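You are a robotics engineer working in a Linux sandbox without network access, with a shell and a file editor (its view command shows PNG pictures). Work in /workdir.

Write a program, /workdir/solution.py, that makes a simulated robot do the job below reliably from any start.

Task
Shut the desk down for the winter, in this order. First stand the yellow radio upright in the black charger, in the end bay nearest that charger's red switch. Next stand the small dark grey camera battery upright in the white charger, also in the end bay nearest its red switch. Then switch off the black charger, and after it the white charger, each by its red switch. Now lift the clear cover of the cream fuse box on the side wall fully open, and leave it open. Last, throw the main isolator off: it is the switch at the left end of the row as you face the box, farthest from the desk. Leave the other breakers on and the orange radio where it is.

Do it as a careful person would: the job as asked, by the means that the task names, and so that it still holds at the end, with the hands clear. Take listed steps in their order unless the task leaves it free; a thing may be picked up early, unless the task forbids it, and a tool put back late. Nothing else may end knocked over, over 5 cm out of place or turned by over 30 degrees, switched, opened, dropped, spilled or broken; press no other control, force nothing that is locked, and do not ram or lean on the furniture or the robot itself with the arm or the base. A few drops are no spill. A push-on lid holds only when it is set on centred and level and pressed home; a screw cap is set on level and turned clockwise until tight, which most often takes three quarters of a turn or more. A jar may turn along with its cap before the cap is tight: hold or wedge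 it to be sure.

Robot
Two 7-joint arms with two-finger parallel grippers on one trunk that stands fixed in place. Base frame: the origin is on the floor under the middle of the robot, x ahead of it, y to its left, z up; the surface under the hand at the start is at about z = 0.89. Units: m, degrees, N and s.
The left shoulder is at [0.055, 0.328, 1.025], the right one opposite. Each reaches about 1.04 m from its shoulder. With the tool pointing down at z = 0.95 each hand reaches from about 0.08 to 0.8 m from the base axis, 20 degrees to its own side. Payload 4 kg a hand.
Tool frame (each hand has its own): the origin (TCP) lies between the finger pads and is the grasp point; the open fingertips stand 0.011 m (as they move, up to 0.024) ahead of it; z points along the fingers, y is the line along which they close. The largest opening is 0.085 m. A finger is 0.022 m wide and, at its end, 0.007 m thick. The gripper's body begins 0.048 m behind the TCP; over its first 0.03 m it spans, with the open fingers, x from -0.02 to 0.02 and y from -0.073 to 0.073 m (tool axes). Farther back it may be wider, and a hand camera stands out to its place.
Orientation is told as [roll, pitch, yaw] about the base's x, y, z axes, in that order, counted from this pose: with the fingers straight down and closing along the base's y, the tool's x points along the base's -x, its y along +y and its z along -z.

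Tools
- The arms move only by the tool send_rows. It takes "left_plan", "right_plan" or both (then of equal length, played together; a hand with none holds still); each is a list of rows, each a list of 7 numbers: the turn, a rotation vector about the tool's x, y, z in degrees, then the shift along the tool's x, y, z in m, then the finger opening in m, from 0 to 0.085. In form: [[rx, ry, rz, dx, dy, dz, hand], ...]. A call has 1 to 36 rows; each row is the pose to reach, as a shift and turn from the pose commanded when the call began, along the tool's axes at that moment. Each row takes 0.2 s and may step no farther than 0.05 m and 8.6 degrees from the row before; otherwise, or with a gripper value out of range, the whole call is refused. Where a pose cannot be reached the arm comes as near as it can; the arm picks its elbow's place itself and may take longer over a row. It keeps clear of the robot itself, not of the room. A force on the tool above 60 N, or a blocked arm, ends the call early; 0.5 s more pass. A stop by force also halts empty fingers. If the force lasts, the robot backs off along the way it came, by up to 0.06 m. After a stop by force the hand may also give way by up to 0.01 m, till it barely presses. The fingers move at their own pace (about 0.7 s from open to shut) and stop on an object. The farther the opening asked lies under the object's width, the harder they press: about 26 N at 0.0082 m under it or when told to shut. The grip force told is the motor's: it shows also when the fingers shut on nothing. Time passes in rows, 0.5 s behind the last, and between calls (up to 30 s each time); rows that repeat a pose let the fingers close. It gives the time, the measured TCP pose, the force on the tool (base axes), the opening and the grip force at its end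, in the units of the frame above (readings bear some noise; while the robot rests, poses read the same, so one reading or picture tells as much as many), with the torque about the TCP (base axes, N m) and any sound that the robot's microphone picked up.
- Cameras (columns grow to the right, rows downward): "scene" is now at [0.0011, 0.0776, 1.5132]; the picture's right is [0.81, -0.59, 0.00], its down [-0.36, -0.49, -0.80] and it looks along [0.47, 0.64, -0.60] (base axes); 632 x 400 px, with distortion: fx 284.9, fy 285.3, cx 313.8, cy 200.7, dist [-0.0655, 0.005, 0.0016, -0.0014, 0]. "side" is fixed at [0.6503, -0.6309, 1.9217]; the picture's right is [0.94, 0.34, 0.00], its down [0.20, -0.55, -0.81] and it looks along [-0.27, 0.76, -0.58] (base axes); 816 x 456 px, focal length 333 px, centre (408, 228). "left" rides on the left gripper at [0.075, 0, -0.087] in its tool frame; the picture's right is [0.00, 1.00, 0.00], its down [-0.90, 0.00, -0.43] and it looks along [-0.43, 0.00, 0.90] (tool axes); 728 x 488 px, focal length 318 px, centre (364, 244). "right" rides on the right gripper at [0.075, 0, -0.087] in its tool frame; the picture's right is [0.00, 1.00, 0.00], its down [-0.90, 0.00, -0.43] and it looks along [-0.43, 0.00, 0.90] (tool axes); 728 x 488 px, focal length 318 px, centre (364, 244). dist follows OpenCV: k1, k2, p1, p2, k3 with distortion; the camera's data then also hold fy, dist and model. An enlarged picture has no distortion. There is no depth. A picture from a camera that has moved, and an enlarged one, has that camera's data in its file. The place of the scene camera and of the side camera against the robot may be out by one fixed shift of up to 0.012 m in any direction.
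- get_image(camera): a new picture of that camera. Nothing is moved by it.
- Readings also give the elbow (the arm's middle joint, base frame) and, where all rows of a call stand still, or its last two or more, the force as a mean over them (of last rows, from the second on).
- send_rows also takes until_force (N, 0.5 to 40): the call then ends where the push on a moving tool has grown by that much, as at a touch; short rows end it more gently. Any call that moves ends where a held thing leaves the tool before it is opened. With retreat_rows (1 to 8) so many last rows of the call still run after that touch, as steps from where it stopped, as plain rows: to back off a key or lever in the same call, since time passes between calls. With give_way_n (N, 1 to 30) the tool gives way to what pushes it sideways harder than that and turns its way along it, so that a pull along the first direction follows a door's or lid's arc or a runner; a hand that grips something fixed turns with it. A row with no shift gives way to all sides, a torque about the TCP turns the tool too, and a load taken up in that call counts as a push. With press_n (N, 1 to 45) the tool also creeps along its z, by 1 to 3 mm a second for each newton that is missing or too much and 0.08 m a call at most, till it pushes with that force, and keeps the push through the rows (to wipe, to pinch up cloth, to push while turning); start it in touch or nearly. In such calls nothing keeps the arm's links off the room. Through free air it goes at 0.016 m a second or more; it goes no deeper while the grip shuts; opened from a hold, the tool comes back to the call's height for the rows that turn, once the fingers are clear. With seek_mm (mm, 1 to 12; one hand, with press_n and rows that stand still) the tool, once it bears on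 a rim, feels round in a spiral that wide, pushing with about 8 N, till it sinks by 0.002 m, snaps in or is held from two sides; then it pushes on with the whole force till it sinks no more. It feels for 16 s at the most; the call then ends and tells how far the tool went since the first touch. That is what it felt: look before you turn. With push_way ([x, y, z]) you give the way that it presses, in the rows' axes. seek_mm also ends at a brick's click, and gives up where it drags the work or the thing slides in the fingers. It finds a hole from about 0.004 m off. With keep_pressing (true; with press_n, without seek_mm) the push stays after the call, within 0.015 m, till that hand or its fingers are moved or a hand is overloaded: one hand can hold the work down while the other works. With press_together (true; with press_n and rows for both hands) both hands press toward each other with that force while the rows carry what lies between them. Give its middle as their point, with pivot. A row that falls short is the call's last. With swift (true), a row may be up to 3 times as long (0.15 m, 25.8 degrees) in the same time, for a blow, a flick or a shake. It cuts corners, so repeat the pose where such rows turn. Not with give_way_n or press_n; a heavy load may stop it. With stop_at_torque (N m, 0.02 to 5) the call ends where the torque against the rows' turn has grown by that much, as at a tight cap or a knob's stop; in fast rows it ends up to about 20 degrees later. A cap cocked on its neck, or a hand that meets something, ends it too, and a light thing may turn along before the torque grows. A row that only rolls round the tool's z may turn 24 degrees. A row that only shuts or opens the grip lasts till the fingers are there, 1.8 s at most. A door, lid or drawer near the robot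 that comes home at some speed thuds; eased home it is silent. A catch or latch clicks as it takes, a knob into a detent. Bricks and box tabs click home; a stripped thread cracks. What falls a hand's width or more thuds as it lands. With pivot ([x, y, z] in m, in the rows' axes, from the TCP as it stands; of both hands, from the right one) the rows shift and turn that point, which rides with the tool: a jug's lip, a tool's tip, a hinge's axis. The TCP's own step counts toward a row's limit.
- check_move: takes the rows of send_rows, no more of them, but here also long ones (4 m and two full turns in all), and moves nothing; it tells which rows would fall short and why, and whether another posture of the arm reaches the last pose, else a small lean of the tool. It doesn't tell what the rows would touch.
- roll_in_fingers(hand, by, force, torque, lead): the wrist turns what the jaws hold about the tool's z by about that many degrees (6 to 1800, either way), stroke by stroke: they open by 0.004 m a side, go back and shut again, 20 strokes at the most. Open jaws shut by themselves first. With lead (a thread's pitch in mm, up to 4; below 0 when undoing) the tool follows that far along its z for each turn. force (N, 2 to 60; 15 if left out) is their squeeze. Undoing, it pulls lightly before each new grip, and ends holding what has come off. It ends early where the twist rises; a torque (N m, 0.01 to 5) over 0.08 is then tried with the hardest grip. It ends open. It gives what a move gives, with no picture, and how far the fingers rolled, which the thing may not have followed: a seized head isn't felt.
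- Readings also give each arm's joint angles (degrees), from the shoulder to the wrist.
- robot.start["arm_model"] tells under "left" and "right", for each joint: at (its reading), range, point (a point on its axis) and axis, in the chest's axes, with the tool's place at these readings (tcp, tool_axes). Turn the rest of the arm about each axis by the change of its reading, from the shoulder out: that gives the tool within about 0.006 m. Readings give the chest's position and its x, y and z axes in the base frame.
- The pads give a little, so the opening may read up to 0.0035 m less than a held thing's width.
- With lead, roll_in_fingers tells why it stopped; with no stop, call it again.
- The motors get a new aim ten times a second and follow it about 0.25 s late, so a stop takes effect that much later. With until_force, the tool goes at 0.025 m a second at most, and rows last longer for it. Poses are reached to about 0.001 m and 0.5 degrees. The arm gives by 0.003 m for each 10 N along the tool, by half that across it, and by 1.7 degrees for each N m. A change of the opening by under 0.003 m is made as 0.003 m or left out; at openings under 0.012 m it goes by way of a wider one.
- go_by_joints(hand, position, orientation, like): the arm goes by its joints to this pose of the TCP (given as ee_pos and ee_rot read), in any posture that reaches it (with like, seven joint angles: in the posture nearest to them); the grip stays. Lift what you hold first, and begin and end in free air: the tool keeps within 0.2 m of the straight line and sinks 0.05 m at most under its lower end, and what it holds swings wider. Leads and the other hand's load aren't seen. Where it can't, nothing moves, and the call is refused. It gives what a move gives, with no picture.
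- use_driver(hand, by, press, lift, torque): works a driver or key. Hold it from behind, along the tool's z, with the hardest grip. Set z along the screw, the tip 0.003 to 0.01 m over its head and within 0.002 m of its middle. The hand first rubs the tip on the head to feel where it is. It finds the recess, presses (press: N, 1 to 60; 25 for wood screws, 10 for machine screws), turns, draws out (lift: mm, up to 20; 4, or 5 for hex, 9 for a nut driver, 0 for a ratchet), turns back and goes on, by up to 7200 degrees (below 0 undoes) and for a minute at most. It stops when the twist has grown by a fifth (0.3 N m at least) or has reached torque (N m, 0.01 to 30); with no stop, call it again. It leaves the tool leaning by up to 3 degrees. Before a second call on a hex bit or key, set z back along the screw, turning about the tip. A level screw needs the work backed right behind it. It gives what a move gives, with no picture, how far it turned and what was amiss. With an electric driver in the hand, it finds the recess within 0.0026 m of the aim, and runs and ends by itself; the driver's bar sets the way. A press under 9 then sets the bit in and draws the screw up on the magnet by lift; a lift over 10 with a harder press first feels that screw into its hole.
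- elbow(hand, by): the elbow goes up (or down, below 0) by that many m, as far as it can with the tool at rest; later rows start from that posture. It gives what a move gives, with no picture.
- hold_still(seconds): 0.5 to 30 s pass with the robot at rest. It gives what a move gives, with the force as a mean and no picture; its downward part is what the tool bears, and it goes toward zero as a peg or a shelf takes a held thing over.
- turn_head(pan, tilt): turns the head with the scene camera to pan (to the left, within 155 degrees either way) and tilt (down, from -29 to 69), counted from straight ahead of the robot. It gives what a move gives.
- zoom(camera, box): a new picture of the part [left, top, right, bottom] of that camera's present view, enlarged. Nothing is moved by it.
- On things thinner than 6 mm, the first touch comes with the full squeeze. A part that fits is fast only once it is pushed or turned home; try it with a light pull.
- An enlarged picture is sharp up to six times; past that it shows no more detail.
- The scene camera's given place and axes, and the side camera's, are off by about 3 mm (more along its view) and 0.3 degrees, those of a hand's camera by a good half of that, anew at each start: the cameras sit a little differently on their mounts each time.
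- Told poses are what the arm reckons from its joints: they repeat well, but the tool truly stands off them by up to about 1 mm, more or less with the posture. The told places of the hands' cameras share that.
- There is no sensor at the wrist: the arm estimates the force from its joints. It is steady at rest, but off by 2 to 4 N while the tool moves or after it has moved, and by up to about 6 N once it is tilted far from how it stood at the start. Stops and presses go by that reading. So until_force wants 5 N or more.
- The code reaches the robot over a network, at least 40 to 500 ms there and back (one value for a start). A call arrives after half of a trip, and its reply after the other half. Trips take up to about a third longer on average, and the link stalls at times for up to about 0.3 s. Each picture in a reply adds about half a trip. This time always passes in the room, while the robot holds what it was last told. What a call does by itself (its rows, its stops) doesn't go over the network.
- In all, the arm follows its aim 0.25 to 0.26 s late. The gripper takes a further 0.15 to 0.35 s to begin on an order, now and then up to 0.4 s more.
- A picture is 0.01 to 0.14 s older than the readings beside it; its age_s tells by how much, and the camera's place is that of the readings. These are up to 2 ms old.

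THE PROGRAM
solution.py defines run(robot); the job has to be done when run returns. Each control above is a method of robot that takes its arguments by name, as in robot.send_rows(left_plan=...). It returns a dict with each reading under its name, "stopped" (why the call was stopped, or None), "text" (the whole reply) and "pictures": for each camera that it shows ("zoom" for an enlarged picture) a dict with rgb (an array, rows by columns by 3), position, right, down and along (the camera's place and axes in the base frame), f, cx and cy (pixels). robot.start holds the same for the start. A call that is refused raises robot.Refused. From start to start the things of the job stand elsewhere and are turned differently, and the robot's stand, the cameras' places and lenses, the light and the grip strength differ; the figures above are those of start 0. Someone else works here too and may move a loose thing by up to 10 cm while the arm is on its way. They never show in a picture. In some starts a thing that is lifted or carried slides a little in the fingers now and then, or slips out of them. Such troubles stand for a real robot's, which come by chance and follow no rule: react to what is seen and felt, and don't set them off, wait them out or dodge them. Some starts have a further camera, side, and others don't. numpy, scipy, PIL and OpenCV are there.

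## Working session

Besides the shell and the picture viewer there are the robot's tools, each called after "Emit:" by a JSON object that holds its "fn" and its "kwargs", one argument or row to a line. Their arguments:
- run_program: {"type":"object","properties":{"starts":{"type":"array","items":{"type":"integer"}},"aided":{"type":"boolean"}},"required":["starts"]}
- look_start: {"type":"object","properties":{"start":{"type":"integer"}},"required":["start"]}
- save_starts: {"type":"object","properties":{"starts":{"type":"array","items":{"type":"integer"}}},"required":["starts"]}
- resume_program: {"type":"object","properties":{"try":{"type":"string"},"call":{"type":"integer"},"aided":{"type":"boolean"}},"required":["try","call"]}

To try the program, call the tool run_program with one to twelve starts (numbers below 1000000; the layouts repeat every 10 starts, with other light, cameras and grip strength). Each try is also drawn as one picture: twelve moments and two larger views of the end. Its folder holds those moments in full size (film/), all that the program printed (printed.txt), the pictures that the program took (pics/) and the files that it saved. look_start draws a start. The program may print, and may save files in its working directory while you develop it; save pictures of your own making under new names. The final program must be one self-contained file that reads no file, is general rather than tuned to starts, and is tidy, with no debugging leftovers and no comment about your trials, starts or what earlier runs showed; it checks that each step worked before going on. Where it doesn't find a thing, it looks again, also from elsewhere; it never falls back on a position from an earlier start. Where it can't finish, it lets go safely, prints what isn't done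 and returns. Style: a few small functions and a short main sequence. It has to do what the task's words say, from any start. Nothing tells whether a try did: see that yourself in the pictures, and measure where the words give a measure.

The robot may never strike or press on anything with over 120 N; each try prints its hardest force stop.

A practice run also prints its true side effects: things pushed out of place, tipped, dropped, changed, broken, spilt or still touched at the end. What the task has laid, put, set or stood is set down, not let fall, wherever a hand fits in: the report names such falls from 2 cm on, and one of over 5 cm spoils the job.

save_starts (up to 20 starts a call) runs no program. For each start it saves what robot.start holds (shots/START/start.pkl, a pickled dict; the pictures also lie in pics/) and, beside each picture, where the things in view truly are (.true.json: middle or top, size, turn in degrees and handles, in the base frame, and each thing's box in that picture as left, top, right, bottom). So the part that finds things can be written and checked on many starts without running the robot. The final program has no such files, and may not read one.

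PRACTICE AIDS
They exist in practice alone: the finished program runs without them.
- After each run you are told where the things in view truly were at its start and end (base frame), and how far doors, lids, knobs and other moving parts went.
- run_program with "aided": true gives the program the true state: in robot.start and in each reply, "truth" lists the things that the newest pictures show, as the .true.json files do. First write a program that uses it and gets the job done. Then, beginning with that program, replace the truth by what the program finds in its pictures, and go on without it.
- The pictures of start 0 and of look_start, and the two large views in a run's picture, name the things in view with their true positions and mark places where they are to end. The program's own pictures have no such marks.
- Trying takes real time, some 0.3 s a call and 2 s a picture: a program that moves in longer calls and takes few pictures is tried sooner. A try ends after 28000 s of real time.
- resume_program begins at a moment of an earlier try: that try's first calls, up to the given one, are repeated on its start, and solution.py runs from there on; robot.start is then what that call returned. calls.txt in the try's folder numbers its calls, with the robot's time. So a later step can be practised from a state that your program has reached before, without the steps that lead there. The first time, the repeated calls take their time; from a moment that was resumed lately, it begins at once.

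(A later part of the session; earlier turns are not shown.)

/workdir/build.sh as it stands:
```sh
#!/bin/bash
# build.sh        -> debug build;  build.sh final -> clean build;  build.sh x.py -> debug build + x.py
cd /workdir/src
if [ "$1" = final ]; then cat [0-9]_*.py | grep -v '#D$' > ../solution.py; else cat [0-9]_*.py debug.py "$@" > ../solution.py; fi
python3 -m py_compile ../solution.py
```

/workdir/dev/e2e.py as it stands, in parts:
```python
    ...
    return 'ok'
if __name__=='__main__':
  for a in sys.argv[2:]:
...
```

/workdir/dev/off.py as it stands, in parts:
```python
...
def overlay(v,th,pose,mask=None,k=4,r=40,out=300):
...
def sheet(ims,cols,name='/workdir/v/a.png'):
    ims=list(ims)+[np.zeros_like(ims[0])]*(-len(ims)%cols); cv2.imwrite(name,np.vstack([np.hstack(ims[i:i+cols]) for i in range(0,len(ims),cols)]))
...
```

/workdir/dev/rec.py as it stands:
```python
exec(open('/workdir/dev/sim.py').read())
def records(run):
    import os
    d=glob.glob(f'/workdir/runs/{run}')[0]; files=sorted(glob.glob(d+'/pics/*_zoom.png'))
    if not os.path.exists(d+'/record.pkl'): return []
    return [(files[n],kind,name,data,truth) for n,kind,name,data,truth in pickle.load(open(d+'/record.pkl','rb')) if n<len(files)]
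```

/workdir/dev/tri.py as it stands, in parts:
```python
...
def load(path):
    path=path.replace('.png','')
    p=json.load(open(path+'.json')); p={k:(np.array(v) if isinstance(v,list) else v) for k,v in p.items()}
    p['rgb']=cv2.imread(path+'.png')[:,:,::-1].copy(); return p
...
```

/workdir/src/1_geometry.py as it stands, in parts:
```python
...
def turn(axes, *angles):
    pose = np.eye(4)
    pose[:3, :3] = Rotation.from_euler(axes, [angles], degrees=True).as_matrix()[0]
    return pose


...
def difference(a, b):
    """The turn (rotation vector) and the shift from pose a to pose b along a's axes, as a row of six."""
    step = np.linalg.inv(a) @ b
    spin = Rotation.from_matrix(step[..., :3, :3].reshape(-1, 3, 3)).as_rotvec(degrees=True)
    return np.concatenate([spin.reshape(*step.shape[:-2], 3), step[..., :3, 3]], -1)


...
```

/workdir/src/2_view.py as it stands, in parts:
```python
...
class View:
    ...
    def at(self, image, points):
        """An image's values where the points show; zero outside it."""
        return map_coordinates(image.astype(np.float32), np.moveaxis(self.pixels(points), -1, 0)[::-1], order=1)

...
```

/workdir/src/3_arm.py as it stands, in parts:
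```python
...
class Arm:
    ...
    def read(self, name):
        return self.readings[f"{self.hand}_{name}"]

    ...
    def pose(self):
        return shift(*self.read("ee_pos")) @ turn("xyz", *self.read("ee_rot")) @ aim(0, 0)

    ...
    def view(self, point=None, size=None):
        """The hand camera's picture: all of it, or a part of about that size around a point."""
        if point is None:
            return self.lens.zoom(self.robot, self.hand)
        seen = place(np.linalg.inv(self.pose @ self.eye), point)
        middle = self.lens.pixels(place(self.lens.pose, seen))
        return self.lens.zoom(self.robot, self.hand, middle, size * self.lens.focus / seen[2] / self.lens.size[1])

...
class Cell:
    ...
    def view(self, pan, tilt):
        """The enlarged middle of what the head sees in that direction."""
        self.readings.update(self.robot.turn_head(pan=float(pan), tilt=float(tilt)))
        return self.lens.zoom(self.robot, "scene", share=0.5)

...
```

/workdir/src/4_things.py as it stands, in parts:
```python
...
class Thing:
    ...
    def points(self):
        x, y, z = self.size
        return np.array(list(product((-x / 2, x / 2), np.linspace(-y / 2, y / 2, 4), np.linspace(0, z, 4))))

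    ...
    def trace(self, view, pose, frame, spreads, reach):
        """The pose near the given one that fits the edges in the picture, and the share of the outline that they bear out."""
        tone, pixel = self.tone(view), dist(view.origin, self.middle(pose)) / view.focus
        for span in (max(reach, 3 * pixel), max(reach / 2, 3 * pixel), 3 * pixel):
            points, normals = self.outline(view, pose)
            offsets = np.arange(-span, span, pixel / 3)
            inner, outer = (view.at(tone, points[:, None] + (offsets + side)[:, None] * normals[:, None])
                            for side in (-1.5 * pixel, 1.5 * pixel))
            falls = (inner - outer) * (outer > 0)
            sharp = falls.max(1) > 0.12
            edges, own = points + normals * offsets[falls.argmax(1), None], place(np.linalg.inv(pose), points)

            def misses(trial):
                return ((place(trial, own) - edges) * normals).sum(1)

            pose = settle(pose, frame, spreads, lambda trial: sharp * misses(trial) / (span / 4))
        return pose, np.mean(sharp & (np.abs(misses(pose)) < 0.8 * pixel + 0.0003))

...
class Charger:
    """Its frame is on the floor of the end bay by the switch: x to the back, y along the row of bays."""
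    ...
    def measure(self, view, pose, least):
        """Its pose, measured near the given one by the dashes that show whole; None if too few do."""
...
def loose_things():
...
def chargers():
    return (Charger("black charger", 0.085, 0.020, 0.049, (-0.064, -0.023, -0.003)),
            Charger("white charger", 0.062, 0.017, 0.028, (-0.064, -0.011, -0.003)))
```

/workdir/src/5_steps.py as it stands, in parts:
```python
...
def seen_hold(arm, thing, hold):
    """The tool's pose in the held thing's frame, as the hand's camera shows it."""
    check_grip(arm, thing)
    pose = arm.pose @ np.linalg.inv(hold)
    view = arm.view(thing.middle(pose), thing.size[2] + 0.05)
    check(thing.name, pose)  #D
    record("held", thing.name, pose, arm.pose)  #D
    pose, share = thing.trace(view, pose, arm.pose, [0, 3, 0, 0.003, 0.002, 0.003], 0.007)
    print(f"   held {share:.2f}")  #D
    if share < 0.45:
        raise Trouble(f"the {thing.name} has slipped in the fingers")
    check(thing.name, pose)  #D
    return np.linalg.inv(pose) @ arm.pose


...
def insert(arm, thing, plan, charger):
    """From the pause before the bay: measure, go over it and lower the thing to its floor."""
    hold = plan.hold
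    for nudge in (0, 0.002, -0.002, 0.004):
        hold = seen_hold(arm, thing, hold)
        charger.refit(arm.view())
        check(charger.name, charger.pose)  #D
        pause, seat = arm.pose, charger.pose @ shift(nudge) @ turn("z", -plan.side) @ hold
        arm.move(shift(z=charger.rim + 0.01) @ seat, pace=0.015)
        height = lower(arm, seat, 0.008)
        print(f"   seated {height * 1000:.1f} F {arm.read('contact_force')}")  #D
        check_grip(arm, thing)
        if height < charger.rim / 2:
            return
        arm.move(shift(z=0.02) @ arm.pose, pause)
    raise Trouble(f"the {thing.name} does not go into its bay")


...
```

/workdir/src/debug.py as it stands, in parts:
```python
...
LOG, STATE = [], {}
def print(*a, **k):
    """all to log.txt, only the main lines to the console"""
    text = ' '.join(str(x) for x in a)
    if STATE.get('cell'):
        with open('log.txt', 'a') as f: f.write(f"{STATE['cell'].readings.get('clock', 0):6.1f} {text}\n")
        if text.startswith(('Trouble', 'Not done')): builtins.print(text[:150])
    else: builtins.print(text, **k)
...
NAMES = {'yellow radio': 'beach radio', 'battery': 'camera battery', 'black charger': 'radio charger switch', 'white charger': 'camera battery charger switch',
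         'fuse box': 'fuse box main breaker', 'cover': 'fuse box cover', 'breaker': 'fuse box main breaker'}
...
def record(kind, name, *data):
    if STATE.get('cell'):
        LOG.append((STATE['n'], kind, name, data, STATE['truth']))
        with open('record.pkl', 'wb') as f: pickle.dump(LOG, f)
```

```bash
cd /workdir; cat >> src/debug.py <<'E'
def peek(arm, thing, charger):
    """true offset of the thing from its bay (aided only)"""
    if 'truth' not in arm.robot.start: return
    arm.view()
    bay = [t for t in STATE['truth'] if t['name'] == NAMES[charger.name].replace('switch', 'slot four')]
    ts = [t for t in STATE['truth'] if t['name'] == NAMES[thing.name]]
    if bay and ts:
        t = min(ts, key=lambda t: dist(t['centre'], bay[0]['top']))
        print('      = in bay', ((np.array(t['centre']) - bay[0]['top']) @ charger.pose[:3, :3] * 1000).round(1)[:2], 'yaw', (t['yaw'] - bay[0]['yaw'] + 90) % 180 - 90, 'tilt', t['tilt'], 'foot', t['foot_top_z'][0])
E
python3 - <<'E'
p='/workdir/src/5_steps.py'; s=open(p).read()
s=s.replace("""        print(f"   seated {height * 1000:.1f} F {arm.read('contact_force')}")  #D""","""        print(f"   seated {height * 1000:.1f} F {arm.read('contact_force')} off {(difference(charger.pose, arm.pose @ np.linalg.inv(hold) @ turn('z', plan.side)) * [1, 1, 1, 1000, 1000, 1000]).round(1)} side {plan.side}"); peek(arm, thing, charger)  #D""")
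open(p,'w').write(s)
E
python3 - <<'E'
import pickle
L=pickle.load(open('/workdir/runs/015_start60/record.pkl','rb'))
for n,kind,name,data,truth in L:
    if kind=='refit': print([t for t in truth if 'slot' in t['name']]); break
E
./build.sh
```

```text
[{'name': 'radio charger slot four', 'top': [0.698, 0.443, 0.915], 'size': [0.061, 0.039], 'yaw': -90.0}, {'name': 'camera battery charger slot four', 'top': [0.698, 0.077, 0.915], 'size': [0.039, 0.018], 'yaw': -90.0}]
```

Emit:
{"fn": "run_program", "kwargs": {
  "starts": [63,70],
  "aided": true
}}

```text
start 63: the program ran to its end; ended at 240 s after 110 calls; force stops 0; side effects: none; picture: runs/016_start63/film.png
truly, at the start (base frame, m): beach radio middle [0.614, -0.432, 0.982], turned -87.0 degrees; radio charger slot four top [0.877, -0.464, 0.915], turned -135.0 degrees; camera battery middle [0.471, -0.389, 0.911], turned -53.0 degrees; camera battery charger slot four top [0.619, -0.722, 0.915], turned -135.0 degrees; radio charger switch middle [0.819, -0.437, 0.922], turned to 50.0 degrees (shut 0.0, open 50.0); camera battery charger switch middle [0.569, -0.688, 0.922], turned to 50.0 degrees (shut 0.0, open 50.0); fuse box cover middle [0.725, 0.23, 1.407], turned to -0.0 degrees (shut 0.0, open 100.0); fuse box main breaker middle [0.654, 0.323, 1.431], turned to 28.0 degrees (shut -28.0, open 28.0); lesson card middle [0.296, -0.55, 0.89], turned -131.0 degrees; fuse box lights breaker middle [0.676, 0.308, 1.429], turned to 28.0 degrees (shut -28.0, open 28.0); fuse box sockets breaker middle [0.688, 0.295, 1.429], turned to 28.0 degrees (shut -28.0, open 28.0); beach radio middle [0.776, -0.253, 0.982], turned -140.0 degrees
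truly, at the end (base frame, m): beach radio middle [0.877, -0.462, 1.007], turned -135.0 degrees; radio charger slot four top [0.875, -0.462, 0.915], turned -135.0 degrees; camera battery middle [0.616, -0.719, 0.936], turned -135.0 degrees; camera battery charger slot four top [0.615, -0.72, 0.915], turned -136.0 degrees; camera battery charger switch middle [0.56, -0.679, 0.922], turned to -0.0 degrees (shut 0.0, open 50.0); fuse box cover middle [0.71, 0.215, 1.521], turned to 100.0 degrees (shut 0.0, open 100.0); fuse box main breaker middle [0.654, 0.323, 1.414], turned to -28.0 degrees (shut -28.0, open 28.0); fuse box lights breaker middle [0.676, 0.308, 1.429], turned to 28.0 degrees (shut -28.0, open 28.0); fuse box sockets breaker middle [0.688, 0.295, 1.429], turned to 28.0 degrees (shut -28.0, open 28.0); fuse box oven breaker middle [0.803, 0.181, 1.429], turned to 28.0 degrees (shut -28.0, open 28.0); rubber stamp middle [0.168, -0.734, 0.929], turned -135.0 degrees; lesson card middle [0.296, -0.55, 0.89], turned -131.0 degrees; lantern crank middle [0.378, -0.864, 1.061], turned to 0.0 degrees (shut 0.0, open 360.0); lantern switch middle [0.324, -0.798, 0.911], turned to -0.0 degrees (shut 0.0, open 50.0); small pot for sun cream middle [0.147, -0.897, 0.923], turned 16.0 degrees
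truly, parts that move: radio charger switch turns from 0 (shut) to 50 (open) degrees: 50 at the start, -0 to 50 on the way, -0 at the end; camera battery charger switch turns from 0 (shut) to 50 (open) degrees: 50 at the start, -0 to 50 on the way, -0 at the end; fuse box cover turns from 0 (shut) to 100 (open) degrees: -0 at the start, -0 to 100 on the way, 100 at the end; fuse box main breaker turns from -28 (shut) to 28 (open) degrees: 28 at the start, -28 to 28 on the way, -28 at the end; fuse box lights breaker turns from -28 (shut) to 28 (open) degrees: 28 at the start, 28 to 28 on the way, 28 at the end; fuse box sockets breaker turns from -28 (shut) to 28 (open) degrees: 28 at the start, 28 to 28 on the way, 28 at the end; lantern crank turns from 0 (shut) to 360 (open) degrees: 0 at the start, 0 to 0 on the way, 0 at the end; lantern switch turns from 0 (shut) to 50 (open) degrees: -0 at the start, -0 to -0 on the way, -0 at the end

start 70: the program ran to its end; ended at 300 s after 135 calls; force stops 0; side effects: none; picture: runs/016_start70/film.png
truly, at the start (base frame, m): beach radio middle [0.435, 0.308, 0.982], turned -131.0 degrees; radio charger slot four top [0.698, 0.443, 0.915], turned -90.0 degrees; camera battery middle [0.278, 0.19, 0.911], turned 109.0 degrees; camera battery charger slot four top [0.698, 0.077, 0.915], turned -90.0 degrees; radio charger switch middle [0.639, 0.42, 0.922], turned to 50.0 degrees (shut 0.0, open 50.0); camera battery charger switch middle [0.639, 0.066, 0.922], turned to 50.0 degrees (shut 0.0, open 50.0); fuse box cover middle [0.1, 0.825, 1.407], turned to -0.0 degrees (shut 0.0, open 100.0); fuse box main breaker middle [-0.016, 0.841, 1.431], turned to 28.0 degrees (shut -28.0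, open 28.0); rubber stamp middle [0.388, -0.25, 0.929], turned -90.0 degrees; small pot for sun cream middle [0.488, -0.38, 0.923], turned 61.0 degrees; beach radio middle [0.478, 0.52, 0.982], turned -95.0 degrees; lantern crank middle [0.628, -0.194, 1.061], turned to 0.0 degrees (shut 0.0, open 360.0); brass token middle [0.412, -0.52, 0.895], turned -91.0 degrees; brass token middle [0.449, -0.52, 0.895], turned -88.0 degrees; brass token middle [0.485, -0.52, 0.895], turned -94.0 degrees; brass token middle [0.413, -0.556, 0.895], turned -89.0 degrees
truly, at the end (base frame, m): beach radio middle [0.699, 0.443, 1.007], turned -91.0 degrees; radio charger slot four top [0.698, 0.443, 0.915], turned -90.0 degrees; camera battery middle [0.278, 0.19, 0.911], turned 109.0 degrees; camera battery charger slot four top [0.698, 0.077, 0.915], turned -90.0 degrees; radio charger switch middle [0.639, 0.42, 0.922], turned to 50.0 degrees (shut 0.0, open 50.0); camera battery charger switch middle [0.639, 0.066, 0.922], turned to 50.0 degrees (shut 0.0, open 50.0); fuse box cover middle [0.1, 0.825, 1.407], turned to -0.0 degrees (shut 0.0, open 100.0); brass token middle [0.413, -0.592, 0.895], turned -88.0 degrees; coin middle [0.412, -0.64, 0.895], turned -90.0 degrees; brass token middle [0.413, -0.556, 0.895], turned -89.0 degrees; coin middle [0.412, -0.678, 0.895], turned -90.0 degrees; brass token middle [0.412, -0.52, 0.895], turned -91.0 degrees; beach radio middle [0.478, 0.52, 0.982], turned -95.0 degrees; brass token middle [0.45, -0.592, 0.895], turned -94.0 degrees; coin tray middle [0.448, -0.6, 0.896], turned -90.0 degrees; coin middle [0.448, -0.64, 0.895], turned -90.0 degrees
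truly, parts that move: radio charger switch turns from 0 (shut) to 50 (open) degrees: 50 at the start, 50 to 50 on the way, 50 at the end; camera battery charger switch turns from 0 (shut) to 50 (open) degrees: 50 at the start, 50 to 50 on the way, 50 at the end; fuse box cover turns from 0 (shut) to 100 (open) degrees: -0 at the start, -0 to -0 on the way, -0 at the end; fuse box main breaker turns from -28 (shut) to 28 (open) degrees: 28 at the start, 28 to 28 on the way, 28 at the end; lantern crank turns from 0 (shut) to 360 (open) degrees: 0 at the start, 0 to 0 on the way, 0 at the end; fuse box sockets breaker turns from -28 (shut) to 28 (open) degrees: 28 at the start, 28 to 28 on the way, 28 at the end; fuse box lights breaker turns from -28 (shut) to 28 (open) degrees: 28 at the start, 28 to 28 on the way, 28 at the end; keys drawer of the desk slides from 0 (shut) to 420 (open) mm: 0 at the start, 0 to 0 on the way, 0 at the end
Trouble: it is out of reach.
Trouble: it is out of reach.
Trouble (minor): not found yellow radio
Trouble (minor): not found yellow radio
Trouble: it is out of reach.
Trouble (minor): not found yellow radio
Trouble (minor): not found yellow radio
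Trouble: it is out of reach.
Trouble (minor): not found yellow radio
Trouble (minor): not found yellow radio
Trouble: it is out of reach.
Not done: stand the yellow radio in the black charger.
Not done: stand the battery in the white charger.
Not done: switch off the black charger.
Not done: switch off the white charger.
Not done: open the fuse box.
Not done: throw the main isolator off.
```

```bash
cd /workdir; sed -n '10,200p' runs/016_start63/log.txt | cut -c1-150; echo; sed -n '14,50p' runs/016_start70/log.txt | cut -c1-150
```

```text
  32.7    orange radio: score 0.81 [0.7743 -0.2675 0.8900] yaw -137.0 tilt 0.0 [0.81]
  34.5    black charger: 3 lamps, err 0.5 [0.9324 -0.4155 0.9152] yaw 45.1 tilt 0.0
  34.5    black charger: 4 lamps, err 0.9 [0.8740 -0.4760 0.9144] yaw 45.1 tilt 0.0
  34.5    white charger: 3 lamps, err 2.2 [0.6569 -0.6901 0.9161] yaw 45.0 tilt 0.0
  34.5    white charger: 3 lamps, err 2.2 [0.6130 -0.7339 0.9161] yaw 45.0 tilt 0.0
  34.5    white charger: 3 lamps, err 2.2 [0.7001 -0.5579 0.9161] yaw -135.0 tilt 0.0
  34.5    white charger: 3 lamps, err 2.2 [0.7440 -0.5141 0.9161] yaw -135.0 tilt 0.0
  34.5    white charger: 3 lamps, err 2.2 [0.6569 -0.6901 0.9161] yaw 45.0 tilt 0.0
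  34.5    white charger: 3 lamps, err 2.2 [0.6130 -0.7339 0.9161] yaw 45.0 tilt 0.0
  34.5    white charger: 3 lamps, err 2.2 [0.7001 -0.5579 0.9161] yaw -135.0 tilt 0.0
  34.5    white charger: 3 lamps, err 2.2 [0.7440 -0.5141 0.9161] yaw -135.0 tilt 0.0
  36.8    white charger: 3 lamps, err 0.3 [0.7009 -0.5547 0.9147] yaw -135.0 tilt 0.0
  36.8    white charger: 3 lamps, err 0.3 [0.7447 -0.5108 0.9147] yaw -135.0 tilt 0.0
  36.8    white charger: 3 lamps, err 0.3 [0.6579 -0.6869 0.9147] yaw 45.0 tilt 0.0
  36.8    white charger: 3 lamps, err 0.3 [0.6141 -0.7308 0.9147] yaw 45.0 tilt 0.0
  36.8    white charger: 3 lamps, err 0.3 [0.7009 -0.5547 0.9147] yaw -135.0 tilt 0.0
  36.8    white charger: 3 lamps, err 0.3 [0.7447 -0.5108 0.9147] yaw -135.0 tilt 0.0
  36.8    white charger: 3 lamps, err 0.3 [0.6579 -0.6869 0.9147] yaw 45.0 tilt 0.0
  36.8    white charger: 3 lamps, err 0.3 [0.6141 -0.7308 0.9147] yaw 45.0 tilt 0.0
  42.0    white charger: 3 lamps, err 1.9 [0.6569 -0.6894 0.9139] yaw 44.8 tilt 0.0
  42.0    white charger: 4 lamps, err 2.0 [0.6163 -0.7352 0.9116] yaw 45.0 tilt 0.0
  42.0 Done: find the chargers.
  43.7    battery: score 0.93 [0.4681 -0.4001 0.8900] yaw 129.8 tilt 0.0 [0.93, 0.47, 0.17]
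  46.0    yellow radio: score 0.86 [0.6086 -0.4438 0.8900] yaw 90.8 tilt 0.0 [0.86]
  46.0    orange radio: score 0.74 [0.7717 -0.2651 0.8900] yaw 43.4 tilt 0.0 [0.74]
  46.0    plan right e1 cost 6.9 own 4.2/2.5 of 12
  52.6    yellow radio: score 0.62 [0.6170 -0.4313 0.8900] yaw 93.3 tilt 0.0 [0.62]
  52.6       = yellow radio err [3.1 0.5 0. ] yaw 0.3 tilt 0.0/0 foot 0.89
  54.6    yellow radio: score 0.47 [0.6166 -0.4315 0.8900] yaw 93.0 tilt 0.0 [0.47]
  54.6       = yellow radio err [2.6 0.4 0. ] yaw 0.0 tilt 0.0/0 foot 0.89
  61.9       = yellow radio err [0.8 0.1 0. ] yaw 0.1 tilt 0.3/0 foot 0.954
  61.9    held 0.78
  61.9       = yellow radio err [3.8 1.3 1.6] yaw 0.1 tilt 3.2/0 foot 0.954
  61.9    black charger: 2 lamps, err 0.1 [0.8790 -0.4617 0.9156] yaw 45.3 tilt 0.0
  61.9       = black charger err [0.3 1.6 0.6] yaw 0.3 now 50.0
  68.1    seated 2.2 F [0.3, -0.4, 4.3] off [-0.1  0.   0.2  0.3  0.4  2.2] side 0
  68.1       = in bay [-3.5  2.1] yaw 0.0 tilt 3 foot 0.915
  72.7    plan right e0 cost 3.8 own 1.6/1.6 of 7
  79.1    black charger: 2 lamps, err 0.2 [0.8788 -0.4622 0.9168] yaw 45.3 tilt 0.0
  79.1    display 205 [0.0031 0.0087 0.    ]
  79.1 Done: stand the yellow radio in the black charger.
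  79.1    plan right e0 cost 2.3 own 0.0/0.0 of 8
  85.7    off by [ 13.  -8.  -1.  -1.   7.  -5. -12.]
  87.1    battery: score 0.93 [0.4681 -0.3999 0.8900] yaw 129.9 tilt 0.0 [0.93, 0.47, 0.17]
  87.1    plan right e0 cost 6.3 own 3.6/3.3 of 72
  95.1    battery: score 1.00 [0.4717 -0.3880 0.8900] yaw 127.7 tilt 0.0 [1.0, 0.19, 0.18]
  95.1       = battery err [1.2 0.3 0. ] yaw 0.7 tilt 0.0/0 foot 0.89
  97.2    battery: score 0.94 [0.4721 -0.3880 0.8900] yaw 126.6 tilt 0.0 [0.94, 0.23]
  97.2       = battery err [1.5 0.1 0. ] yaw -0.4 tilt 0.0/0 foot 0.89
 105.2       = battery err [1.1 0.6 0.6] yaw -0.1 tilt 0.3/0 foot 0.95
 105.2    held 0.90
 105.2       = battery err [2.  1.5 0.4] yaw -0.1 tilt 0.4/0 foot 0.95
 105.2    white charger: 2 lamps, err 0.3 [0.6210 -0.7210 0.9159] yaw 45.5 tilt 0.0
 105.2       = white charger err [1.2 1.1 0.9] yaw 0.5 now 50.0
 111.1    seated -0.7 F [0.8, 1.1, 2.4] off [-0.  -0.2 -0.1  0.5  0.5 -0.7] side 0
 111.1       = in bay [-0.7  0.7] yaw 0.0 tilt 1 foot 0.915
 115.6    plan right e0 cost 2.0 own 0.6/0.6 of 12
 120.3    white charger: 3 lamps, err 0.3 [0.6189 -0.7204 0.9173] yaw 45.2 tilt 0.0
 120.3    display 158 [0.0028 0.008  0.    ]
 120.3 Done: stand the battery in the white charger.
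 120.3    plan right e0 cost 4.1 own 2.4/1.5 of 7
 125.0    black charger: 3 lamps, err 0.2 [0.8774 -0.4619 0.9160] yaw 45.1 tilt 0.0
 125.0       = black charger err [-0.8  0.5  1. ] yaw 0.1 now 50.0
 125.0    lean 0.004302199973266445
 132.7    black charger: 4 lamps, err 0.8 [0.8755 -0.4605 0.9161] yaw 44.7 tilt 0.0
 132.7       = black charger err [-0.5  0.7  1.1] yaw 0.1 now -0.0
 132.7    lean -0.005372728859774413
 132.7 Done: switch off the black charger.
 132.7    plan right e0 cost 1.6 own 0.0/0.0 of 12
 136.9    white charger: 3 lamps, err 0.4 [0.6196 -0.7203 0.9169] yaw 45.2 tilt 0.0
 136.9       = white charger err [-0.3  1.   1.9] yaw 0.2 now 50.0
 136.9    lean 0.0037194117076875368
 145.0    white charger: 4 lamps, err 2.3 [0.6163 -0.7184 0.9170] yaw 44.3 tilt 0.0
 145.0       = white charger err [-0.8  1.8  2. ] yaw 0.1 now -0.0
 145.0    lean -0.0047289601816418525
 145.0 Done: switch off the white charger.
 145.0    plan right e2 cost 4.7 own 1.2/0.0 of 9
 156.1    off by [  5.  -2.  17.  -1. -13.   3.   3.]
 156.1    plan right e1 cost 3.6 own 1.2/0.0 of 9
 158.1    plan right e1 cost 3.2 own 1.6/0.0 of 9
 161.0    plan right e0 cost 2.1 own 1.2/0.0 of 9
 163.8       = fuse box err [-0.8  1.   0.8] yaw 0.1 now 28.0
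 163.8    plan right e0 cost 1.0 own 0.0/0.0 of 1
 167.6    plan right e1 cost 1.7 own 0.0/0.0 of 8
 175.9    plan left e1 cost 1.8 own 0.0/0.0 of 1
 184.6    off by [11.  0.  8.  0.  3. -2. -1.]
 184.6       = fuse box err [-0.6  2.5 -1.5] yaw 0.1 now 28.0
 184.6    plan left e0 cost 2.9 own 0.7/0.0 of 15
 213.4    cover True 0.0009 [3.6, -1.4, -4.3]
 213.4       = cover now -0.0
 214.8 Done: open the fuse box.
 214.8       = fuse box err [-0.6  2.5 -1.5] yaw 0.1 now 28.0
 214.8    plan left e0 cost 1.6 own 0.0/0.0 of 1
 221.2    plan left e0 cost 0.6 own 0.0/0.0 of 1
 224.3       = fuse box err [ 4.2  1.4 -1.9] yaw 0.1 now 28.0
 224.3    plan left e0 cost 2.1 own 0.0/0.0 of 6
 230.4    lever [9.83484540e-18 3.59995145e-04 3.02131144e-04]
 230.4       = breaker now 28.0
 239.4    lever [-7.31127597e-19  1.48468345e-04 -1.79240391e-02]
 239.4       = breaker now -28.0
 239.4 Done: throw the main isolator off.
 239.4 end real 581

  21.6    orange radio: score 0.73 [0.4606 0.5079 0.8900] yaw -95.7 tilt 0.0 [0.73, 0.46, 0.23]
  21.6    battery: score 0.90 [0.2663 0.1824 0.8900] yaw 113.1 tilt 0.0 [0.9, 0.33, 0.32, 0.06]
  21.6 Trouble: it is out of reach.
  25.6    yellow radio: score 0.40 [0.4212 0.2973 0.8900] yaw -138.8 tilt 0.0 [0.4, 0.37, 0.3]
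  25.6    orange radio: score 0.74 [0.4607 0.5080 0.8900] yaw -95.9 tilt 0.0 [0.74, 0.49, 0.2]
  25.6    battery: score 0.90 [0.2663 0.1825 0.8900] yaw 112.9 tilt 0.0 [0.9, 0.38, 0.32, 0.28]
  25.6    plan left e0 cost 4.4 own 2.4/2.3 of 30
  31.0    yellow radio: score 0.65 [0.4352 0.3077 0.8900] yaw 50.8 tilt 0.0 [0.65]
  31.0       = yellow radio err [-0.4  0.1  0. ] yaw 1.8 tilt 0.0/0 foot 0.89
  33.4    yellow radio: score 0.60 [0.4351 0.3073 0.8900] yaw -131.9 tilt 0.0 [0.6]
  33.4       = yellow radio err [-0.6  0.5  0. ] yaw -0.9 tilt 0.0/0 foot 0.89
  41.5       = yellow radio err [-0.6 -0.9 -0.5] yaw -0.1 tilt 0.1/0 foot 0.953
  41.5    held 0.54
  41.5       = yellow radio err [ 3.5 -0.9 -0.2] yaw -0.1 tilt 2.2/0 foot 0.953
  41.5    black charger: 3 lamps, err 3.9 [0.6991 0.4461 0.9124] yaw 90.0 tilt 0.0
  41.5       = black charger err [ 1.1  3.1 -2.6] yaw 0.0 now 50.0
  47.2    seated 20.4 F [-0.6, 1.2, 0.1] off [ 0.6 -0.2  0.  -0.1  1.7 20.4] side 180
  47.2       = in bay [4. 3.] yaw 0.0 tilt 2 foot 0.932
  49.8       = yellow radio err [ 3.9 -1.6  0.2] yaw 0.1 tilt 2.1/1 foot 0.953
  49.8    held 0.56
  49.8       = yellow radio err [ 4.4 -1.1 -0.4] yaw 0.1 tilt 2.7/1 foot 0.953
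  49.8    black charger: 3 lamps, err 0.8 [0.6970 0.4440 0.9145] yaw 89.9 tilt 0.0
  49.8       = black charger err [-1.   1.1 -0.5] yaw -0.1 now 50.0
  56.9    seated 0.0 F [0.0, 1.2, -0.3] off [ 0.  -0.3  0.   2.7 -0.3  0. ] side 180
  56.9       = in bay [5. 0.] yaw 0.0 tilt 3 foot 0.915
  61.9 Trouble: it is out of reach.
  61.9    plan left e0 cost 2.4 own 0.0/0.0 of 8
  68.3    off by [16. -1. 14.  0.  2.  0. -2.]
  68.3    plan left e0 cost 0.8 own 0.0/0.0 of 8
  72.7    battery: score 0.81 [0.2660 0.1834 0.8900] yaw 110.5 tilt 0.0 [0.81, 0.37, 0.32, 0.1]
  75.1    yellow radio: score 0.39 [0.7133 0.4522 0.8900] yaw 94.9 tilt 0.0 [0.39]
  75.1    orange radio: score 0.79 [0.4627 0.5083 0.8900] yaw -95.1 tilt 0.0 [0.79, 0.45, 0.21]
  75.1    plan left e0 cost 6.1 own 3.5/3.5 of 2
  84.6       = yellow radio err [ 15.   8. -25.] yaw 5.9 tilt 0.0/0 foot 0.915
  84.6 Trouble (minor): not found yellow radio
  87.0    plan left e0 cost 2.3 own 0.4/0.0 of 4
  92.8    orange radio: score 0.89 [0.4767 0.5223 0.8900] yaw 82.3 tilt 0.0 [0.89]
```

View /workdir/runs/016_start63/film.png

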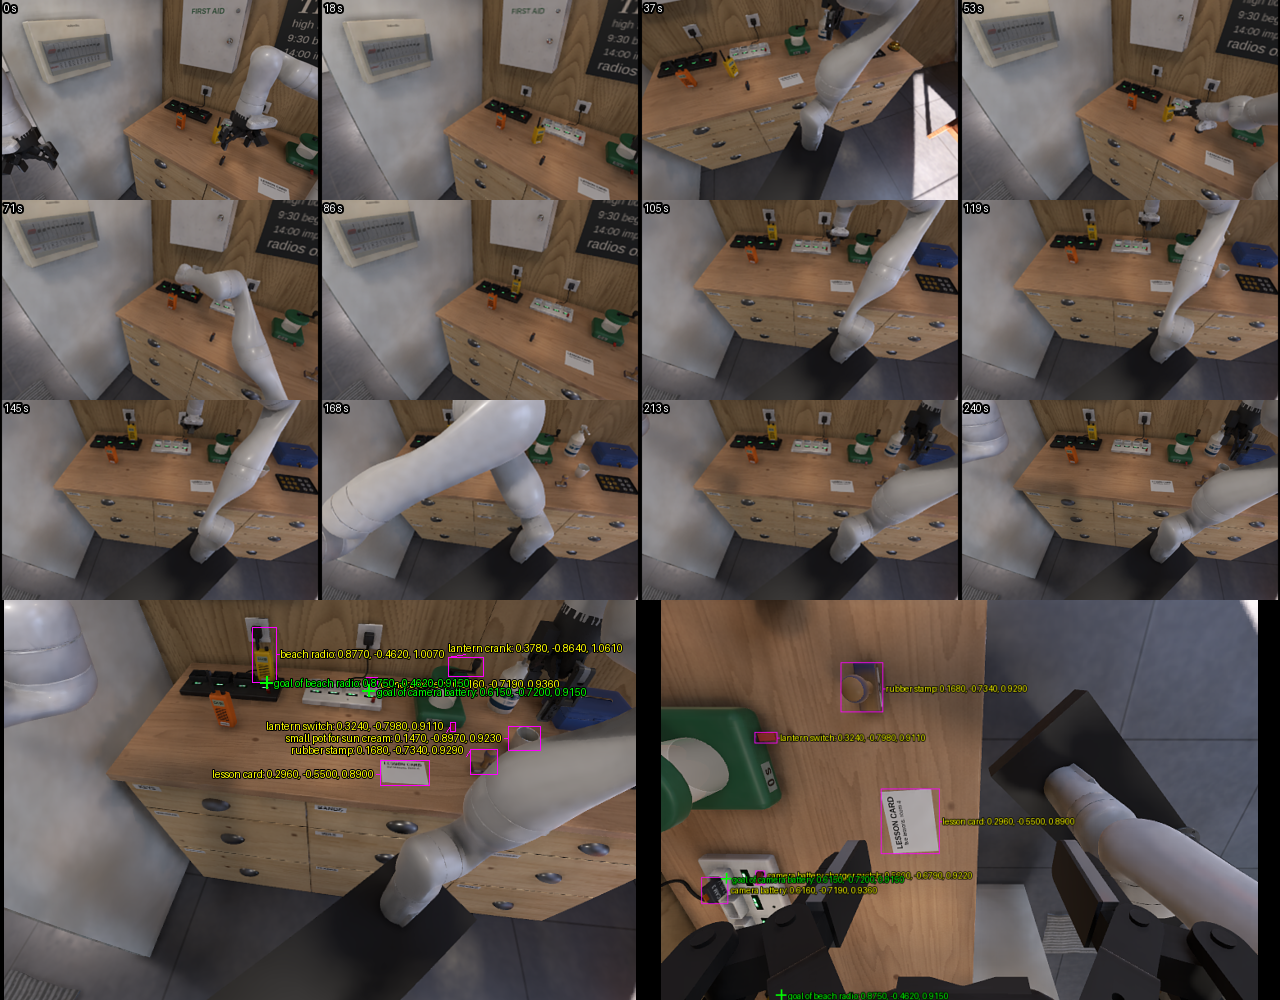

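```bash
cd /workdir/dev; cat > t20.py <<'E'
exec(open('/workdir/dev/rec.py').read())
ims=[]
for run in sys.argv[1:]:
  for d in sorted(glob.glob('/workdir/runs/'+run)):
    th={t.name:t for t in loose_things()}
    for f,kind,name,data,truth in records(d.split('/')[-1]):
        if kind!='held' or name=='battery': continue
        v=pic(f); t=th[name]; prior,tool=data
        c=min([u for u in truth if u['name']==NAMES[name]],key=lambda u:dist(u['centre'],prior[:3,3]))
        pose,share=t.trace(v,prior,tool,[0,3,0,0.003,0.002,0.003],0.007)
        ims+=[overlay(v,t,pose,r=240,out=480)]
sheet(ims[:6],3)
E
python3 t20.py 016_start63 016_start70 015_start60
```

```text
(no output)
```

View /workdir/v/a.png

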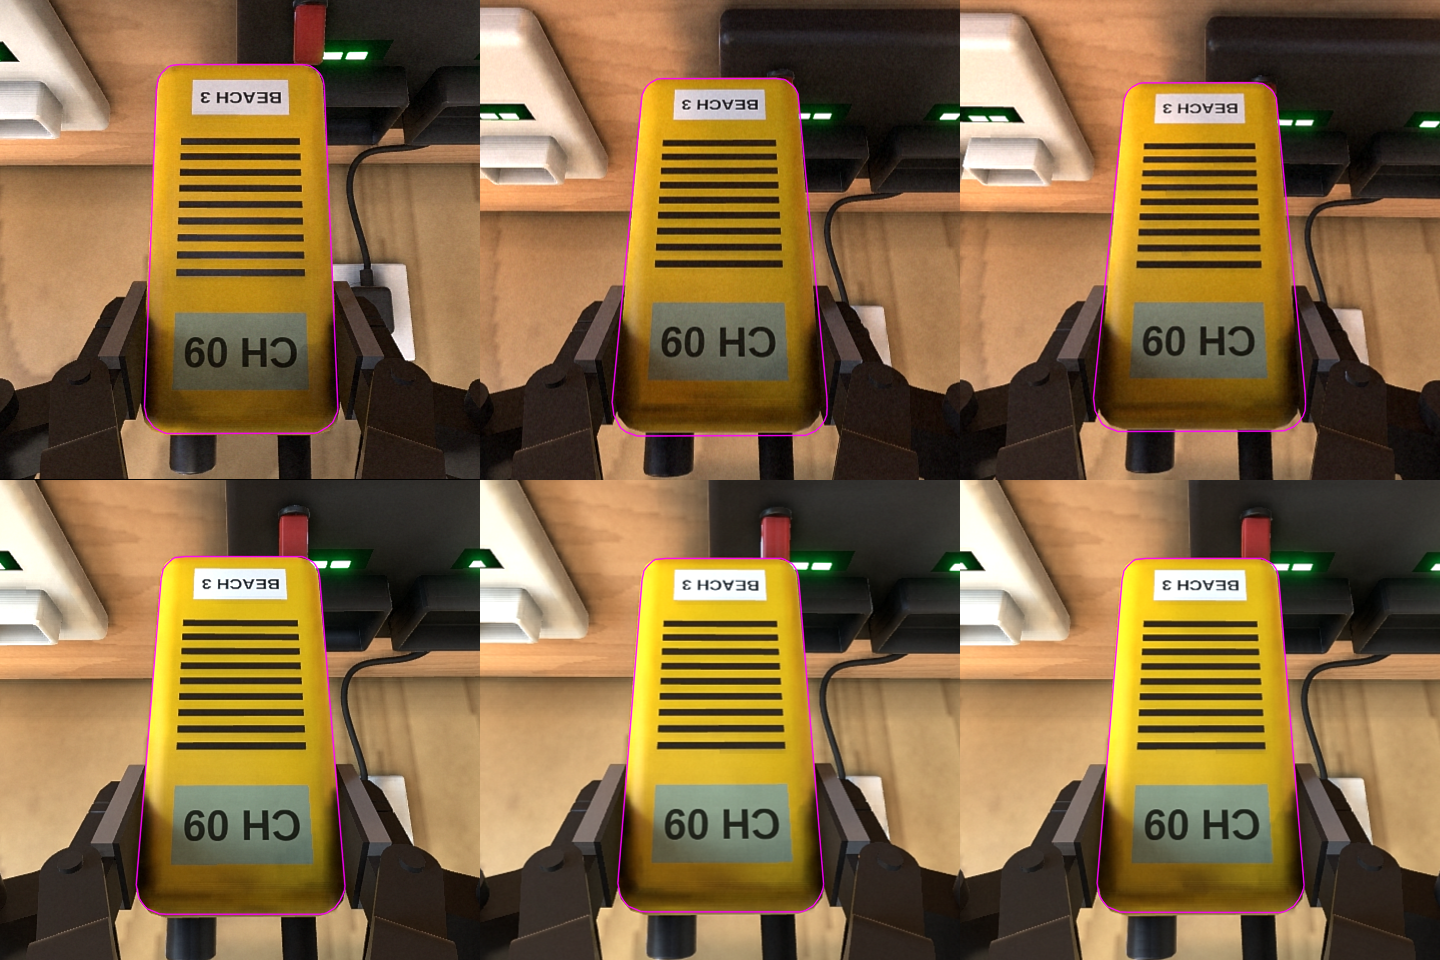

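```bash
cd /workdir; python3 - <<'E'
p='src/4_things.py'; s=open(p).read()
s=s.replace('''            falls = (inner - outer) * (outer > 0)
''','''            falls = (inner - outer) * (outer > 0) * view.at(colour, points[:, None] + (offsets - 3 * pixel)[:, None] * normals[:, None])
''').replace("tone, pixel = self.tone(view), dist(","colour, tone, pixel = self.colour(view), self.tone(view), dist(")
open('/tmp/4b.py','w').write(s)
E
cd dev; cat > t24.py <<'E'
exec(open('/workdir/dev/rec.py').read())
def pairs():
  for d in sorted(glob.glob('/workdir/runs/01[4-9]*')+glob.glob('/workdir/runs/0[2-9]*')):
    R=records(d.split('/')[-1])
    for a,b in zip(R,R[1:]):
        if a[1]=='held' and b[1]=='refit': yield a,b
P=[(pic(a[0]),pic(b[0]),a,b) for a,b in pairs()]
def score(tag,spreads,skip0):
  print(tag)
  for va,vb,a,b in P:
    t={t.name:t for t in loose_things()}[a[2]]; ch={c.name:c for c in chargers()}[b[2]]; prior,tool=a[3]
    if not a[4]: continue
    c=min([u for u in a[4] if u['name']==NAMES[t.name]],key=lambda u:dist(u['centre'],prior[:3,3]))
    bay=[u for u in b[4] if u['name']==NAMES[ch.name].replace('switch','slot four')][0]
    foot=np.array([*c['centre'][:2],c['foot_top_z'][0]])
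    pose,share=t.trace(va,prior,tool,spreads,0.007)
    if skip0:
        old=Charger.displays; Charger.displays=lambda s,v,p:[np.zeros((0,3))]+old(s,v,p)[1:]
    STATE['stds']=[]
    with contextlib.redirect_stdout(io.StringIO()): cp=ch.measure(vb,b[3][0],2)
    if skip0: Charger.displays=old
    e1=(pose[:3,3]-foot)@cp[:3,:3]*1000; e2=(cp[:3,3]-bay['top'])@cp[:3,:3]*1000; e0=(prior[:3,3]-foot)@cp[:3,:3]*1000
    print('  ',a[0][14:25],t.name[:3],f'{share:.2f}','prior',e0.round(1),'thing',e1.round(1),'bay',e2.round(1),'rel',(e2-e1).round(1),'tilt',np.degrees(np.arccos(pose[2,2])).round(1),c['tilt'],(np.array(STATE['stds'])[:,0]*1000).round(1))
if __name__=='__main__':
  score('old',[0,3,0,.003,.002,.003],False)
  exec(open('/tmp/4b.py').read())
  score('colour',[0,3,0,.003,.002,.003],True)
  score('colour tight',[0,.7,0,.003,.002,.003],True)
E
python3 t24.py
```

```text
old
   014_start50 yel 0.73 prior [ 1.1 -0.6 -0.2] thing [ 1.8  0.3 -2.4] bay [ 2.5  0.6 -3.1] rel [ 0.6  0.3 -0.7] tilt 0.6 0 [6.7 6.7]
   014_start50 bat 0.94 prior [-0.7 -0.   5.9] thing [ 2.7  0.3 -2.7] bay [ 0.7  0.3 -2.6] rel [-2.  -0.   0.1] tilt 0.8 0 [6.4 6.4 6.3]
   015_start60 yel 0.88 prior [-0.7  0.6 -0. ] thing [-2.3  0.9  0.5] bay [-0.9  2.2 -2.2] rel [ 1.4  1.3 -2.6] tilt 0.3 0 [5.7 6.6 6.5]
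   015_start60 yel 0.82 prior [-2.6  0.2  0.3] thing [-2.9  0.2  0.1] bay [-2.3  0.8 -1.3] rel [ 0.6  0.7 -1.5] tilt 0.3 0 [6.3 6.6 6.6]
   015_start60 yel 0.82 prior [-2.8  0.5  0.3] thing [-3.1  0.1 -0. ] bay [-2.2  1.  -1.5] rel [ 0.9  0.9 -1.5] tilt 0.2 0 [6.4 6.6 6.4]
   015_start60 bat 0.89 prior [-1.8  0.4  0.2] thing [-1.8  0.5  0.9] bay [-2.4  0.7  0.7] rel [-0.6  0.1 -0.2] tilt 1.0 1 [6.6 6.6 6.6]
   016_start63 yel 0.78 prior [0.8 0.6 0. ] thing [-1.2  1.8  1.5] bay [-0.2  3.   0.6] rel [ 1.   1.2 -0.9] tilt 3.2 0 [6.5 6.7]
   016_start63 bat 0.90 prior [1.1 0.6 0.6] thing [1.9 1.5 0.4] bay [0.7 2.1 0.9] rel [-1.1  0.6  0.4] tilt 0.4 0 [6.8 6.8]
   016_start70 yel 0.54 prior [ 0.5  0.8 -0.5] thing [ 0.   0.8 -0.3] bay [ 1.1  3.1 -2.6] rel [ 1.1  2.3 -2.3] tilt 2.2 0 [5.5 6.7 6.7]
   016_start70 yel 0.56 prior [-0.8  0.2  0.1] thing [-0.2 -0.3 -0.5] bay [-1.   1.  -0.5] rel [-0.8  1.3  0. ] tilt 2.7 1 [6.3 6.6 6.8]
colour
   014_start50 yel 0.70 prior [ 1.1 -0.6 -0.2] thing [ 0.8  0.3 -2.3] bay [ 2.5  0.6 -3.1] rel [ 1.6  0.3 -0.7] tilt 2.0 0 [6.7 6.7]
   014_start50 bat 0.91 prior [-0.7 -0.   5.9] thing [ 2.6  0.3 -2.6] bay [ 0.7  0.3 -2.6] rel [-1.9 -0.   0. ] tilt 0.9 0 [6.4 6.4 6.3]
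   015_start60 yel 0.80 prior [-0.7  0.6 -0. ] thing [-2.9  1.   0.9] bay [-2.9  0.4 -0.9] rel [ 0.  -0.6 -1.8] tilt 1.3 0 [6.6 6.5]
   015_start60 yel 0.80 prior [-2.6  0.2  0.3] thing [-3.4  0.1  0.6] bay [-2.   1.1 -1.5] rel [ 1.4  1.  -2.1] tilt 0.9 0 [6.6 6.6]
   015_start60 yel 0.82 prior [-2.8  0.5  0.3] thing [-3.9  0.1  0.4] bay [-1.6  1.2 -1.6] rel [ 2.3  1.1 -2. ] tilt 1.2 0 [6.6 6.4]
   015_start60 bat 0.62 prior [-1.8  0.4  0.2] thing [-1.4  0.5  0.4] bay [-2.4  0.7  0.7] rel [-1.   0.2  0.3] tilt 0.5 1 [6.6 6.6 6.6]Traceback (most recent call last):
  File "/workdir/dev/t24.py", line 27, in <module>
    score('colour',[0,3,0,.003,.002,.003],True)
    ~~~~~^^^^^^^^^^^^^^^^^^^^^^^^^^^^^^^^^^^^^^
  File "/workdir/dev/t24.py", line 22, in score
    e1=(pose[:3,3]-foot)@cp[:3,:3]*1000; e2=(cp[:3,3]-bay['top'])@cp[:3,:3]*1000; e0=(prior[:3,3]-foot)@cp[:3,:3]*1000
                         ~~^^^^^^^
TypeError: 'NoneType' object is not subscriptable
```

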